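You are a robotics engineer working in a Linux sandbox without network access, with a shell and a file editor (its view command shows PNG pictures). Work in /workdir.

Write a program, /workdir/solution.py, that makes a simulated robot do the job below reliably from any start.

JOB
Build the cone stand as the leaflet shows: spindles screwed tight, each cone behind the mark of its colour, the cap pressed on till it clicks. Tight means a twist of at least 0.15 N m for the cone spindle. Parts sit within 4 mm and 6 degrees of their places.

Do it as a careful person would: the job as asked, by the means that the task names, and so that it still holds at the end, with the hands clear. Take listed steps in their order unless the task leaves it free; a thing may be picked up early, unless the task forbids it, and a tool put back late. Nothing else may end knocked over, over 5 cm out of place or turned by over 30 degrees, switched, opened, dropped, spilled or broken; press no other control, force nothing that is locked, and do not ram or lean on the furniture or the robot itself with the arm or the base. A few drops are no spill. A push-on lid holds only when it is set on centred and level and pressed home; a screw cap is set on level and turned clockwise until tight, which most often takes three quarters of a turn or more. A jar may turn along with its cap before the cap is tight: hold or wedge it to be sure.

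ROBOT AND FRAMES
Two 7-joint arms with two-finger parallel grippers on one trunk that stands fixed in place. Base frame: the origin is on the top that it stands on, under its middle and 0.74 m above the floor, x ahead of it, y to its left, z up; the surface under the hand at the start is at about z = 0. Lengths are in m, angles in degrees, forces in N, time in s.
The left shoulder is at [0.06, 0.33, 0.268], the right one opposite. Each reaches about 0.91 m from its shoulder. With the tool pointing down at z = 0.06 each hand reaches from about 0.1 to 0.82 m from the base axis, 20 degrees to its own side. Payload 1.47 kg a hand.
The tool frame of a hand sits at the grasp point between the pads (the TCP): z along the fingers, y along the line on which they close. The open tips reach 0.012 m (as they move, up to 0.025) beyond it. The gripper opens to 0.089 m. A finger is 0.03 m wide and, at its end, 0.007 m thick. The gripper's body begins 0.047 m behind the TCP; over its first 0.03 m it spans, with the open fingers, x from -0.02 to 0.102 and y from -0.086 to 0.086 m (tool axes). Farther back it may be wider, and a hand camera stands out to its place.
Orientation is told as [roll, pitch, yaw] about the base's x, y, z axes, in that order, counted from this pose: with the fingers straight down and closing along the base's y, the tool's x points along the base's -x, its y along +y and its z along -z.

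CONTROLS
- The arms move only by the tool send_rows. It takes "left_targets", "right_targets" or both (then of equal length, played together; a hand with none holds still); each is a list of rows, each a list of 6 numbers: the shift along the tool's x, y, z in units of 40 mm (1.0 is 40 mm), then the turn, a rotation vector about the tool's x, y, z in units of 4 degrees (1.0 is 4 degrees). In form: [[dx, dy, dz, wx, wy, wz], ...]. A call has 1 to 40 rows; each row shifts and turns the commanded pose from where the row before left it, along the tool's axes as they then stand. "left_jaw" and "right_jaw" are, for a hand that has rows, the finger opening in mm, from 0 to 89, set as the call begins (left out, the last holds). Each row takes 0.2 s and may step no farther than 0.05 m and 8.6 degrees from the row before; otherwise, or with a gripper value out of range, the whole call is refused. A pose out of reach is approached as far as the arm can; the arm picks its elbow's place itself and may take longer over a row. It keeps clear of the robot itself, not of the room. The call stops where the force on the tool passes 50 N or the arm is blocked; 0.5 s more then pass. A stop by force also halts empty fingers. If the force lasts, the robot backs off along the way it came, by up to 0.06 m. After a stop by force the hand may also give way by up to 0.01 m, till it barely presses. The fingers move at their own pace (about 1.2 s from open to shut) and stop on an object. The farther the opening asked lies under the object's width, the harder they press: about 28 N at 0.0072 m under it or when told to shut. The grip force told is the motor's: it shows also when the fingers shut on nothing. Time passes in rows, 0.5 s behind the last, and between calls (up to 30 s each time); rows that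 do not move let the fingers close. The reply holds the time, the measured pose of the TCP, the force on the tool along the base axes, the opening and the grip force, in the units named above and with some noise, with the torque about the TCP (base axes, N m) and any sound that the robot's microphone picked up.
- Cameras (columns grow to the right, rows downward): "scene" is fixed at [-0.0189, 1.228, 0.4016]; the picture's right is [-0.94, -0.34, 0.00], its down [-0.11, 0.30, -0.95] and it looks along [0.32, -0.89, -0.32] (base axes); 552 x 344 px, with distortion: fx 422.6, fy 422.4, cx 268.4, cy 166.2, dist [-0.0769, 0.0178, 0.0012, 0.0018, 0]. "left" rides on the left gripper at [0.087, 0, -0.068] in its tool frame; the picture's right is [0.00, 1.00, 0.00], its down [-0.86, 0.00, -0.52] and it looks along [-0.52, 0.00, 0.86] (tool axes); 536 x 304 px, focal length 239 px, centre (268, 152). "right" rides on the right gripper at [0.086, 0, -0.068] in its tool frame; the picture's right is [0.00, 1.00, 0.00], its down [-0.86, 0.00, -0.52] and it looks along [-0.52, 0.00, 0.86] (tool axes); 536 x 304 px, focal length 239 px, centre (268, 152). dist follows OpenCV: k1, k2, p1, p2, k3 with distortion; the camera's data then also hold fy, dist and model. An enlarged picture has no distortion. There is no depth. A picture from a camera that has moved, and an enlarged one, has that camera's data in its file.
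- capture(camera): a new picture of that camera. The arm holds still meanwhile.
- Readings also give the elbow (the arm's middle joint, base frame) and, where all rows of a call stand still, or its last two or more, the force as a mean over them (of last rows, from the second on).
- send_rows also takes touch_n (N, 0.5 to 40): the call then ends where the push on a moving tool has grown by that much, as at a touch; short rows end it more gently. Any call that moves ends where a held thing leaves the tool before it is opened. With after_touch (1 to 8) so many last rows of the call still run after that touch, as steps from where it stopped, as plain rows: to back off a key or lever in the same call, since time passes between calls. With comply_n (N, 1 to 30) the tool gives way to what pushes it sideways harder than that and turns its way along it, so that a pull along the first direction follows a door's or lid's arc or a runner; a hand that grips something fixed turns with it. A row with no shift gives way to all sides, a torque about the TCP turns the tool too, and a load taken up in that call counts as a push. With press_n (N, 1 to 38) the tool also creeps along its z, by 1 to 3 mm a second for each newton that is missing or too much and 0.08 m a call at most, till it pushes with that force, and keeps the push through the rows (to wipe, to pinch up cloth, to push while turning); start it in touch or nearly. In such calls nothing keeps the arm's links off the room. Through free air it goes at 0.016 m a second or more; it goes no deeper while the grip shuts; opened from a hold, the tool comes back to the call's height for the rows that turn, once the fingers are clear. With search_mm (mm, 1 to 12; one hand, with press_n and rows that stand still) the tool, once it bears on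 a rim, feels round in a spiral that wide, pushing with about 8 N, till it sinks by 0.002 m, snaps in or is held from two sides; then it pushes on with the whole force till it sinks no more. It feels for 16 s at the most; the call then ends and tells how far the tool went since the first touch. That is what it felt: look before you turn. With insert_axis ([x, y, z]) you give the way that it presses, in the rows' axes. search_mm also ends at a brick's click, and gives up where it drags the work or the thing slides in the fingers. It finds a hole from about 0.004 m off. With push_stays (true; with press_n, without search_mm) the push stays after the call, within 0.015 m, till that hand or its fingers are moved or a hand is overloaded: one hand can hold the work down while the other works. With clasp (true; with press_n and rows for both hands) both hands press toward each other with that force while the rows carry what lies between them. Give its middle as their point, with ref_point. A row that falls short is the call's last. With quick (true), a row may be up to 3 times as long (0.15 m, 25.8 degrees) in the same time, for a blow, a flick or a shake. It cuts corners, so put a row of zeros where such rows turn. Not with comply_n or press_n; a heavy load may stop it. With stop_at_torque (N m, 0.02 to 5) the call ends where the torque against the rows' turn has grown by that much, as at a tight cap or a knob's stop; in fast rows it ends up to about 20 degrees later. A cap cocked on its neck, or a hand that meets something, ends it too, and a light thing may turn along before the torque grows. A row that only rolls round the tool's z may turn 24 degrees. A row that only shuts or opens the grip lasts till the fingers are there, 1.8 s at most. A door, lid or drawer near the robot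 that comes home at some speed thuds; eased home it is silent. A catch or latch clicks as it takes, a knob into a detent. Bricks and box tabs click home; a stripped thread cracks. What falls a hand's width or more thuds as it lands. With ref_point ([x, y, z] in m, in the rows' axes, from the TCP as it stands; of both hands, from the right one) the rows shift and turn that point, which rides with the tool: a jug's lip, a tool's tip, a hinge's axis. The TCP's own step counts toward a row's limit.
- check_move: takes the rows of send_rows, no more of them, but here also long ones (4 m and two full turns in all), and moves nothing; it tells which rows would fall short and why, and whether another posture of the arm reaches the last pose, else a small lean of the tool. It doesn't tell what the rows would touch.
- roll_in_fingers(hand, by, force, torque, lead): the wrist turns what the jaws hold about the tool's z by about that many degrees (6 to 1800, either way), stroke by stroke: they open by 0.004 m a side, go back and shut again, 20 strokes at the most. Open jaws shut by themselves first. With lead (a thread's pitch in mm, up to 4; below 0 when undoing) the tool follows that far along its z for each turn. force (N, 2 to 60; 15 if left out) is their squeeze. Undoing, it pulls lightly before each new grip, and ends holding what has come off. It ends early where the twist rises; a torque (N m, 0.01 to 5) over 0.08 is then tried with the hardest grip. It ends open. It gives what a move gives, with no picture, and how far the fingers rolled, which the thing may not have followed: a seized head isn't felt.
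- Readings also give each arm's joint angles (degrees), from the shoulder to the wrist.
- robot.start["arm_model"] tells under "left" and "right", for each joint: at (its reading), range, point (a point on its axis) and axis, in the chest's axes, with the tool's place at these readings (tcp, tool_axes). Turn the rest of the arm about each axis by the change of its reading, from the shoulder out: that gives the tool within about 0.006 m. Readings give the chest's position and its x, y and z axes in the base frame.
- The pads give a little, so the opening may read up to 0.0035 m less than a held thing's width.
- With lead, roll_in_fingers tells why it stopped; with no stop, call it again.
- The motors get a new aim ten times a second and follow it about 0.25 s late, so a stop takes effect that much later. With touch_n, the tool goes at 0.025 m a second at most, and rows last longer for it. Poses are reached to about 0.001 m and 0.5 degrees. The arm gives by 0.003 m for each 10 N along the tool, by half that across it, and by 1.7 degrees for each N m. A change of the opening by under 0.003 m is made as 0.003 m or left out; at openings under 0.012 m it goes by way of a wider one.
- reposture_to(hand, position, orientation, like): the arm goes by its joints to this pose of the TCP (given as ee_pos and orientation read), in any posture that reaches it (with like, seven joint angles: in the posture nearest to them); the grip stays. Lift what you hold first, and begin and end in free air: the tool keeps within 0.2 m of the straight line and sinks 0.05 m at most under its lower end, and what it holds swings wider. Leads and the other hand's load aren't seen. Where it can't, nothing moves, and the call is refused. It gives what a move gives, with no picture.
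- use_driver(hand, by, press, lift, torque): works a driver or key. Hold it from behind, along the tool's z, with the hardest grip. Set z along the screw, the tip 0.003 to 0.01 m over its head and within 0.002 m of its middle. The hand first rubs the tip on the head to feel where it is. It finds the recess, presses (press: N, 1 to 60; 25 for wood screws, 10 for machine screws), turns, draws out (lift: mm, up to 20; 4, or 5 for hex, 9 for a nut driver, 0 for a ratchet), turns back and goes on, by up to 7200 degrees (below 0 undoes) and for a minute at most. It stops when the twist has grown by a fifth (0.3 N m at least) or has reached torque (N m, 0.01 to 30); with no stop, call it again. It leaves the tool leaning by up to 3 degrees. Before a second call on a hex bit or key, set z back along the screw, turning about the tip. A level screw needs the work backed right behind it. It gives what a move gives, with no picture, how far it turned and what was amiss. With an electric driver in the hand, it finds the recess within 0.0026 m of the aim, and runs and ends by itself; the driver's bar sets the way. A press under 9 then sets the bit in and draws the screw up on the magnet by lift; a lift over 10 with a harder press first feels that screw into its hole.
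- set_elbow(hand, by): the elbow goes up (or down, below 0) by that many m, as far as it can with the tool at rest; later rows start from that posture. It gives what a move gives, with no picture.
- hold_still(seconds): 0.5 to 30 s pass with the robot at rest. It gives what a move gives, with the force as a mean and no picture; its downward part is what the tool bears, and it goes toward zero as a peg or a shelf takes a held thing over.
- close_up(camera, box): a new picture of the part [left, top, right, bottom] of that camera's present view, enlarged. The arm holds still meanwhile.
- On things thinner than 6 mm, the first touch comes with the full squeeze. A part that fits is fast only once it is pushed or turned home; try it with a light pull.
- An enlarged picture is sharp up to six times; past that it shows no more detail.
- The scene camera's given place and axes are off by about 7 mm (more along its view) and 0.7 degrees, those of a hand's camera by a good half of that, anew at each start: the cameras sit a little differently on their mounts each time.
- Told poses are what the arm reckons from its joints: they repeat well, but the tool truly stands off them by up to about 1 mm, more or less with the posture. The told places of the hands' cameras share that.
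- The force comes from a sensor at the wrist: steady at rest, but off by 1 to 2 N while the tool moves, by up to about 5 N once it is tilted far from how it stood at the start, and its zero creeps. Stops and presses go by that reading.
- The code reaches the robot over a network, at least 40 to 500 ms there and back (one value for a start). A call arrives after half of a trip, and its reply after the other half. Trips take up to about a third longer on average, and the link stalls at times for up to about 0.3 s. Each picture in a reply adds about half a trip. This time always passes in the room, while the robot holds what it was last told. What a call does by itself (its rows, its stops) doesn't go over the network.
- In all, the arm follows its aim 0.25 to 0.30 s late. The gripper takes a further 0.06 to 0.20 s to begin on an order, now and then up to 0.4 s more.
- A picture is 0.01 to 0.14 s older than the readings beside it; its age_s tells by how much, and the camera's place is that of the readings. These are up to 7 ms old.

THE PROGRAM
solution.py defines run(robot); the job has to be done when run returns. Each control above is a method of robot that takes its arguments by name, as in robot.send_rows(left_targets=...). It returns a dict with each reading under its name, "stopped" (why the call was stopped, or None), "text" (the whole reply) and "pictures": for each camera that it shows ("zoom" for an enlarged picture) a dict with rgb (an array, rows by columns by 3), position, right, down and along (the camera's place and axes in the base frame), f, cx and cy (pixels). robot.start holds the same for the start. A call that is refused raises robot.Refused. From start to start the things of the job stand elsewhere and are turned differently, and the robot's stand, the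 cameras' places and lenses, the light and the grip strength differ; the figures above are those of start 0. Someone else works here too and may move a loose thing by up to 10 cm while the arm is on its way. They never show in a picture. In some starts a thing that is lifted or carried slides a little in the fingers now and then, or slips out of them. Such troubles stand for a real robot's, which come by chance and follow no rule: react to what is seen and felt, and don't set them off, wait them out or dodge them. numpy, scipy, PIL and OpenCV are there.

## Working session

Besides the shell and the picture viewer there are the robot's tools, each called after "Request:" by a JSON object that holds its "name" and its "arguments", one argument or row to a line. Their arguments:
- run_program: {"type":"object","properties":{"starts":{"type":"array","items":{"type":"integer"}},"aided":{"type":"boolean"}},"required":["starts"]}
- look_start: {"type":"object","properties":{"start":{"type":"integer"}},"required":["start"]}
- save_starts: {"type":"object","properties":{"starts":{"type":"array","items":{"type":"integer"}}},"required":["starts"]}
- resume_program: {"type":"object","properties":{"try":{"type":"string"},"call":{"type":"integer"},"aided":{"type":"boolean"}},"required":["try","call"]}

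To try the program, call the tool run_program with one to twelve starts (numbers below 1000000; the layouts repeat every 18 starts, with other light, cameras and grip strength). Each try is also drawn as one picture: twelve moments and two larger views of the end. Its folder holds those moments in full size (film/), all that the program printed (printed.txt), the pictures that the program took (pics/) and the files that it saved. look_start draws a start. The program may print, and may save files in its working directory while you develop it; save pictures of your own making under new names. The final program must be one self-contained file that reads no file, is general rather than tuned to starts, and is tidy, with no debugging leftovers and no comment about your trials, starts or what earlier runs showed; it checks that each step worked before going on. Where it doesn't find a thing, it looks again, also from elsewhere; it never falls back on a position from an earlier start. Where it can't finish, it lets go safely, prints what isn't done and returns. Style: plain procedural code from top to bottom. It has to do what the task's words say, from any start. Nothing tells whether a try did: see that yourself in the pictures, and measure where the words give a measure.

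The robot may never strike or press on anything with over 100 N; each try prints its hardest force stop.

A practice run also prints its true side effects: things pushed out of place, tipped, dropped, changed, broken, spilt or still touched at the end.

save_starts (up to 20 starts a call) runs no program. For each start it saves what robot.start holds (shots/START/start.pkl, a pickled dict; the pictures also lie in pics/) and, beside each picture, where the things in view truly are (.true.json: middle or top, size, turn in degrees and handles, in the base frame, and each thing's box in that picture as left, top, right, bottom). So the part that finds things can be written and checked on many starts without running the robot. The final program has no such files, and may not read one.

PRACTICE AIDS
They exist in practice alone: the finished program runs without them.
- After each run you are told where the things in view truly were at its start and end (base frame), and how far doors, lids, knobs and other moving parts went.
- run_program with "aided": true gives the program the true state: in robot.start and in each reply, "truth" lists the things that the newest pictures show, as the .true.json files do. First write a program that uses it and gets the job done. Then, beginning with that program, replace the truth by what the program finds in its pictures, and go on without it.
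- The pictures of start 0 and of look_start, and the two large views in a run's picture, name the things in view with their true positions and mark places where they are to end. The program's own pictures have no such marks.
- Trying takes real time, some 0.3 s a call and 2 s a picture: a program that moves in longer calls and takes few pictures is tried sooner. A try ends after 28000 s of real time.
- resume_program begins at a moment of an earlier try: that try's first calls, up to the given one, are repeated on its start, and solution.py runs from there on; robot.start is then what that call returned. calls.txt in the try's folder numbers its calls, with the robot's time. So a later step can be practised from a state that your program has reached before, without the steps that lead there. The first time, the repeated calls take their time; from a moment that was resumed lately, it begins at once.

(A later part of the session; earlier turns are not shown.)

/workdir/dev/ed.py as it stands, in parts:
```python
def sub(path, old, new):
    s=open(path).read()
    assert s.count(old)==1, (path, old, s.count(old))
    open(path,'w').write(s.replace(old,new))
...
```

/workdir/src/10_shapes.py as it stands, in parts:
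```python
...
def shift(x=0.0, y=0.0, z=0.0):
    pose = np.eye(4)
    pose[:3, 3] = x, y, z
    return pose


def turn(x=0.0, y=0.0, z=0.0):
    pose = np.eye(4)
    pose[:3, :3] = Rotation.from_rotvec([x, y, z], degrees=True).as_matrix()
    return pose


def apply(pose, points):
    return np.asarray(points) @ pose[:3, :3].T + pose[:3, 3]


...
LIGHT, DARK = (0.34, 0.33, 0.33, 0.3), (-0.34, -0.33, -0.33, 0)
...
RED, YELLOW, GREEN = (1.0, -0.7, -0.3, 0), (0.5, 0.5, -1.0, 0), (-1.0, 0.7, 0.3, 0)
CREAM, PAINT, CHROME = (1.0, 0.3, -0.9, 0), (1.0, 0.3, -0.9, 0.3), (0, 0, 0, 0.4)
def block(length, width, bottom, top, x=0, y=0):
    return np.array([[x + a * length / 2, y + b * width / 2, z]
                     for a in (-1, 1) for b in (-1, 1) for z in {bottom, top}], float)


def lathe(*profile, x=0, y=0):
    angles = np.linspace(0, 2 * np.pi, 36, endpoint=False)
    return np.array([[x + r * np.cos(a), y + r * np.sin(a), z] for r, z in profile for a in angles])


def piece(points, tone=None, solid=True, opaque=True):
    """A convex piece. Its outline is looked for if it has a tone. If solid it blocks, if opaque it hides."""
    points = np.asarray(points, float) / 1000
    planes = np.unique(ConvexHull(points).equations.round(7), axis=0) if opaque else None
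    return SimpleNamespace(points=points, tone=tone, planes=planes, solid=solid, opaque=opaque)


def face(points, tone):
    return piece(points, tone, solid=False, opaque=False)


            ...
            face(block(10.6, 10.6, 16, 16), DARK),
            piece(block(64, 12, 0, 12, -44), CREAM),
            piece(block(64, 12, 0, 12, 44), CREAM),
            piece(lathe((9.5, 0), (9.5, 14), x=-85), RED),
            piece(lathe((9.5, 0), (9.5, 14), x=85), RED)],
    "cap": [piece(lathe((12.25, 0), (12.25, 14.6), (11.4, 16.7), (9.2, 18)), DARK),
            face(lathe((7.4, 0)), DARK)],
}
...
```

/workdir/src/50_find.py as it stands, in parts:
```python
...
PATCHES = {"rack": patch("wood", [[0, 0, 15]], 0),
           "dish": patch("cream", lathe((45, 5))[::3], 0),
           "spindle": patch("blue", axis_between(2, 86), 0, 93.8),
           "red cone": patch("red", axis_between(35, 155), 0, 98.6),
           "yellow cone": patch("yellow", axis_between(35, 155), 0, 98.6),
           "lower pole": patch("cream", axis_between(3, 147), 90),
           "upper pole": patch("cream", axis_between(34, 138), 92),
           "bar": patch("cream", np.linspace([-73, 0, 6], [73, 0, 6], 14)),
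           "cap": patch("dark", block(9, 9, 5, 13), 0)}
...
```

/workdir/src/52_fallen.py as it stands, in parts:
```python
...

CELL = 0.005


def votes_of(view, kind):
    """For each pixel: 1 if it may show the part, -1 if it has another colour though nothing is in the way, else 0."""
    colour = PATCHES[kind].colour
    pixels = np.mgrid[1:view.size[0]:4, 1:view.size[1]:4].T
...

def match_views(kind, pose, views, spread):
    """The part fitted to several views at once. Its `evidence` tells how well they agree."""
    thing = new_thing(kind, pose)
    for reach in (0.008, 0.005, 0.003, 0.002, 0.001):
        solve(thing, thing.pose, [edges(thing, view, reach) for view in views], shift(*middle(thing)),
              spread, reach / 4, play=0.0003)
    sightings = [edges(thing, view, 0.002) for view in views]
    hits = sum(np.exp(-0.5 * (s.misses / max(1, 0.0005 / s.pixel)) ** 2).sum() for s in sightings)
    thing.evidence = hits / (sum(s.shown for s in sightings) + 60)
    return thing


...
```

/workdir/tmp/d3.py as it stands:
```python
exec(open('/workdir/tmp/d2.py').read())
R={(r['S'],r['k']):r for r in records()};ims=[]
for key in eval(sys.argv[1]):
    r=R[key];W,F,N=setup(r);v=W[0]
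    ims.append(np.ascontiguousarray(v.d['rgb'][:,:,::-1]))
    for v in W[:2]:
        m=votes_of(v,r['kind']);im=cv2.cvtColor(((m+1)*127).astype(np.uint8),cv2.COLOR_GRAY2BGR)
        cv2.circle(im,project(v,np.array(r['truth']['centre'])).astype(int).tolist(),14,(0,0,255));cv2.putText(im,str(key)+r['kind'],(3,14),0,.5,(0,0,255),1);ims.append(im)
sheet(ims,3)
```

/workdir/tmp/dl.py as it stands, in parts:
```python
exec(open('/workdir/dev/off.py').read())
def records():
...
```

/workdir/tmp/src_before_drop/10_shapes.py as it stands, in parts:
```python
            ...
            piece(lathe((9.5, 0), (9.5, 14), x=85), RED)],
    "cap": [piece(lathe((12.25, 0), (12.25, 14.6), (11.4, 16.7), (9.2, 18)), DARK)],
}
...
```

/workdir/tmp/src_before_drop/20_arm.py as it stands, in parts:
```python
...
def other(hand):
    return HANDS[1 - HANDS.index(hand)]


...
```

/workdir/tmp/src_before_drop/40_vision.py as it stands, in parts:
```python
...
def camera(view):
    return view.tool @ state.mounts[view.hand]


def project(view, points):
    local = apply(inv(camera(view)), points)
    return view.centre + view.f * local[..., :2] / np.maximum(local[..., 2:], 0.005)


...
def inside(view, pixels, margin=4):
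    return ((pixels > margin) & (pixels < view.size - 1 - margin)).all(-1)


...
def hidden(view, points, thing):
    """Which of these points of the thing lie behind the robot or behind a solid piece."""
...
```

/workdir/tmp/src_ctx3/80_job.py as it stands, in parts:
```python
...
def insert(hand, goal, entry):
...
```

View /workdir/tmp/a.png

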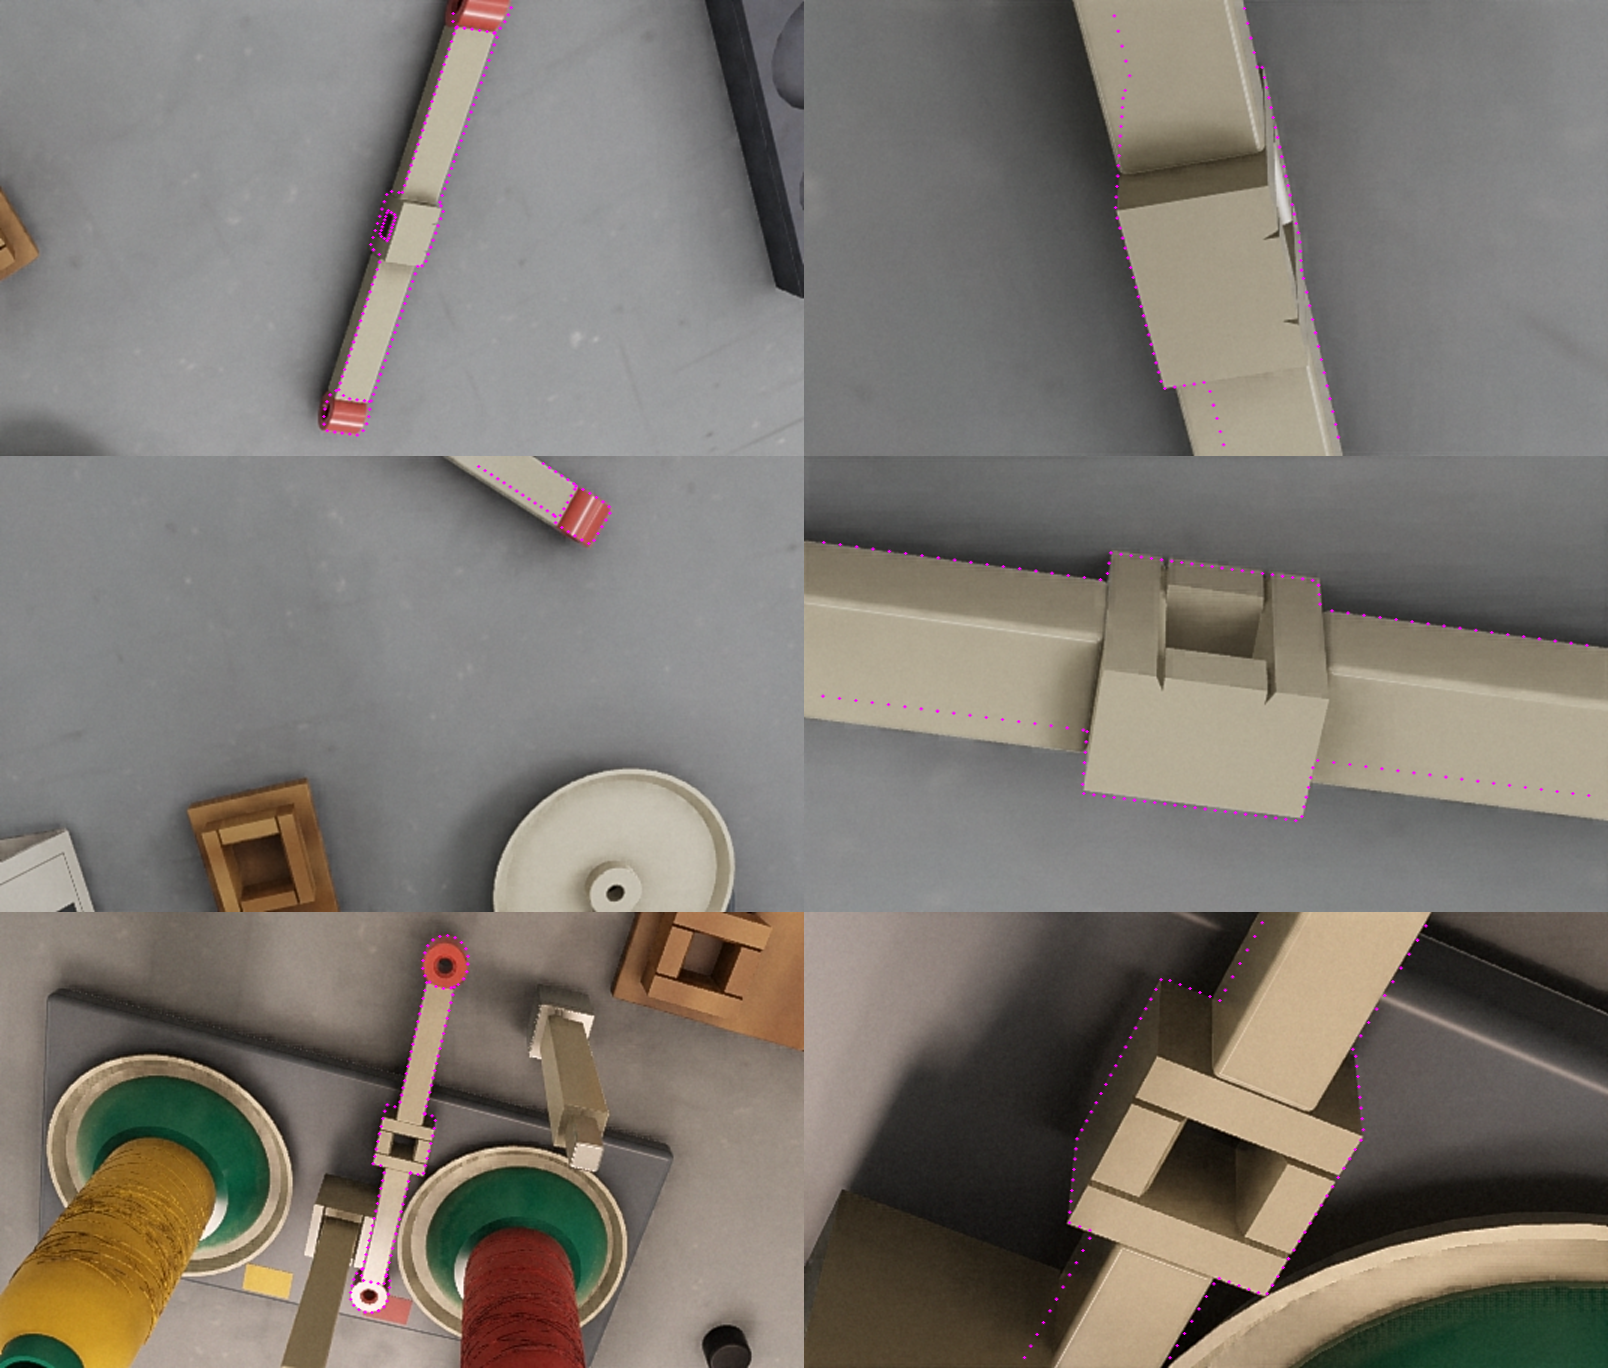

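```bash
cd /workdir && python3 - <<'EOF'
import sys; sys.path.insert(0,'/workdir/dev')
from ed import *
f='/workdir/src/10_shapes.py'
sub(f,'''(9.2, 18)), DARK),
            face(lathe((7.4, 0)), DARK)],''','''(9.2, 18)), DARK)],''')
sub(f,'''            piece(block(64, 12, 0, 12, -44), CREAM),
            piece(block(64, 12, 0, 12, 44), CREAM),
            piece(lathe((9.5, 0), (9.5, 14), x=-85), RED),
            piece(lathe((9.5, 0), (9.5, 14), x=85), RED)],''','''            piece(block(64, 11.6, 0.3, 15.7, -44), CREAM),
            piece(block(64, 11.6, 0.3, 15.7, 44), CREAM),
            piece(lathe((9.5, 0), (9.5, 16), x=-85), RED),
            piece(lathe((9.5, 0), (9.5, 16), x=85), RED)],''')
sub('/workdir/src/50_find.py','np.linspace([-73, 0, 6], [73, 0, 6], 14)','np.linspace([-73, 0, 8], [73, 0, 8], 14)')
f='/workdir/src/52_fallen.py'
sub(f,'''CELL = 0.005
''','''CELL = 0.005
# For parts with ends much alike: points among which the underside has a dark hollow, and points on its plain face.
UNDERSIDES = {"cap": (lathe((3, 0), (5.8, 0)), lathe((8.8, 0))),
              "bar": (np.vstack([block(width, 19, 0, 0) for width in np.linspace(9.5, 14, 16)]),
                      np.vstack([block(width, 19, 0, 0) for width in (2, 5, 17, 19)]))}
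''')
sub(f,'def match_views','''def underside_score(thing, views):
    """Above zero if the views show the part's hollow on the end at which its pose has it, below if on the other."""
    score, centre = 0, shift(*PATCHES[thing.kind].core.mean(0))
    ends = (1, thing.pose), (-1, thing.pose @ centre @ turn(x=180) @ inv(centre))
    for view, (sign, pose) in itertools.product(views, ends):
        hollow, plain = (apply(pose, points / 1000) for points in UNDERSIDES[thing.kind])
        sight = pose[:3, 3] - camera(view)[:3, 3]
        facing = sight @ pose[:3, 2] / norm(sight)
        is_sharp = norm(sight) / view.f < 0.0004
        if facing > 0.25 and is_sharp and inside(view, project(view, plain)).all():
            dark, light = (ndimage.map_coordinates(view.smooth.sum(2), project(view, points).T[::-1], order=1)
                           for points in (hollow, plain))
            shown = 1 - hidden(view, plain, thing).mean()
            score += sign * facing * shown * np.clip(0.8 - np.percentile(dark, 15) / np.median(light), -0.15, 0.15)
    return np.clip(score, -0.1, 0.1)


def match_views''')
sub(f,'''+ 60)
    return thing''','''+ 60)
    if kind in UNDERSIDES:
        thing.evidence += underside_score(thing, views)
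    return thing''')
EOF
export OMP_NUM_THREADS=1 OPENBLAS_NUM_THREADS=1; (NV=3 python3 tmp/d2.py "r['kind']=='bar'" > tmp/o1.txt 2>&1 &  NV=3 python3 tmp/d2.py "r['kind'] in ('cap')" > tmp/o2.txt 2>&1; wait); cat tmp/o1.txt tmp/o2.txt | sed -E 's/next \[\(?([0-9.]*)[^|]*\|/nx \1 |/; s/n5 seed \[[^]]*\]//'
```

```text
72 7 bar  d [-2 0 0] lean 93/92 ev 0.65 nx 0.65 | d [-1 0 0] lean 92/92 ev 0.75 rival 0.56 2/5s
73 4 bar  d [0 0 0] lean 14/169 ev 0.75 nx 0.75 | d [0 0 0] lean 169/169 ev 0.87 rival 0.60 2/6s
74 5 bar  d [-62 93 6] lean 93/14 ev 0.44 nx 0.43 | d [-65 96 0] lean 81/14 ev 0.36 rival 0.34 2/7s
75 5 bar  d [1 1 2] lean 12/0 ev 0.71 nx 0.71 | d [0 0 0] lean 0/0 ev 0.96 rival 0.73 2/9s
75 6 bar  d [1 0 0] lean 0/0 ev 0.74 nx 0.49 | d [ 0 -1 0] lean 0/0 ev 0.94 rival 0.71 3/9s
76 4 bar  d [ 27 -15 59] lean 110/180 ev 0.27 nx 0.27 | d [ 27 -17 63] lean 110/180 ev 0.15 rival 0.14 2/5s
77 2 bar  d [-1 -2 1] lean 87/90 ev 0.66 nx 0.65 | d [ 0 -1 0] lean 90/90 ev 0.82 rival 0.60 2/5s
78 5 bar  d [0 1 1] lean 11/171 ev 0.73 nx 0.4 | d [0 0 0] lean 171/171 ev 0.78 rival 0.53 2/7s
80 6 bar  d [-1 0 0] lean 0/0 ev 0.73 nx 0.73 | d [-1 0 0] lean 0/0 ev 0.91 rival 0.68 2/9s
82 4 bar  d [ 0 -1 0] lean 90/90 ev 0.63 nx 0.01 | d [ 1 0 -1] lean 90/90 ev 0.72 rival 0.57 2/7s
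83 5 bar  d [ 0 0 -1] lean 44/45 ev 0.76 nx 0.42 | d [0 0 0] lean 45/45 ev 0.90 rival 0.67 2/6s
86 10 bar  d [0 1 0] lean 2/0 ev 0.59 nx 0.35 | d [ 0 1 -1] lean 0/0 ev 0.78 rival 0.54 2/5s
89 5 bar  d [0 0 0] lean 0/0 ev 0.71 nx 0.71 | d [0 0 0] lean 0/0 ev 0.88 rival 0.64 1/9s
72 8 cap  d [-1 1 -3] lean 0/98 ev 0.41 nx 0.41 | d [-1 1 0] lean 98/98 ev 0.75 rival 0.58 1/7s
72 9 cap  d [0 2 0] lean 0/0 ev 0.54 nx 0.54 | d [0 2 0] lean 0/0 ev 0.85 rival 0.60 2/8s
74 6 cap  d [0 0 0] lean 0/180 ev 0.53 nx 0.11 | d [0 0 0] lean 180/180 ev 0.86 rival 0.64 2/8s
74 7 cap  d [1 1 0] lean 0/180 ev 0.28 nx 0.23 | d [ 0 1 -1] lean 179/180 ev 0.80 rival 0.61 1/7s
75 7 cap  d [273 223 34] lean 8/0 ev 0.17 nx 0.16 | d [273 223 34] lean 0/0 ev 0.00 rival 0.00 2/3s
75 8 cap  d [-1 -1 -3] lean 180/98 ev 0.42 nx 0.23 | d [0 0 1] lean 98/98 ev 0.76 rival 0.53 2/6s
76 5 cap  d [ 0 0 -1] lean 154/157 ev 0.46 nx 0.24 | d [0 0 0] lean 157/157 ev 0.84 rival 0.60 2/4s
77 3 cap  d [21 6 72] lean 11/127 ev 0.18 nx 0.17 | d [18 6 72] lean 148/127 ev 0.27 rival 0.26 2/3s
78 6 cap  d [1 1 0] lean 0/180 ev 0.54 nx 0.22 | d [1 0 0] lean 180/180 ev 0.85 rival 0.63 1/6s
78 7 cap  d [-232 -367 20] lean 172/98 ev 0.23 nx 0.22 | d [-232 -367 20] lean 0/98 ev 0.00 rival 0.00 2/3s
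80 7 cap  d [ 0 -1 -3] lean 180/98 ev 0.41 nx 0.36 | d [ 0 0 -1] lean 98/98 ev 0.70 rival 0.59 1/6s
82 5 cap  d [-1 1 -3] lean 154/98 ev 0.45 nx 0.45 | d [ 0 -2 1] lean 98/98 ev 0.74 rival 0.49 1/4s
82 6 cap  d [0 0 0] lean 0/180 ev 0.54 nx 0.18 | d [ 0 0 -1] lean 180/180 ev 0.85 rival 0.64 2/9s
83 6 cap  d [-112 285 26] lean 157/98 ev 0.20 nx 0.16 | d [-112 285 26] lean 0/98 ev 0.00 rival 0.00 2/3s
83 7 cap  d [1 0 0] lean 180/180 ev 0.51 nx 0.21 | d [ 0 0 -1] lean 179/180 ev 0.69 rival 0.54 1/5s
```

```bash
cd /workdir && python3 tmp/d3.py "[(75,7),(76,4),(83,6),(74,7)]"
```

```text
(no output)
```

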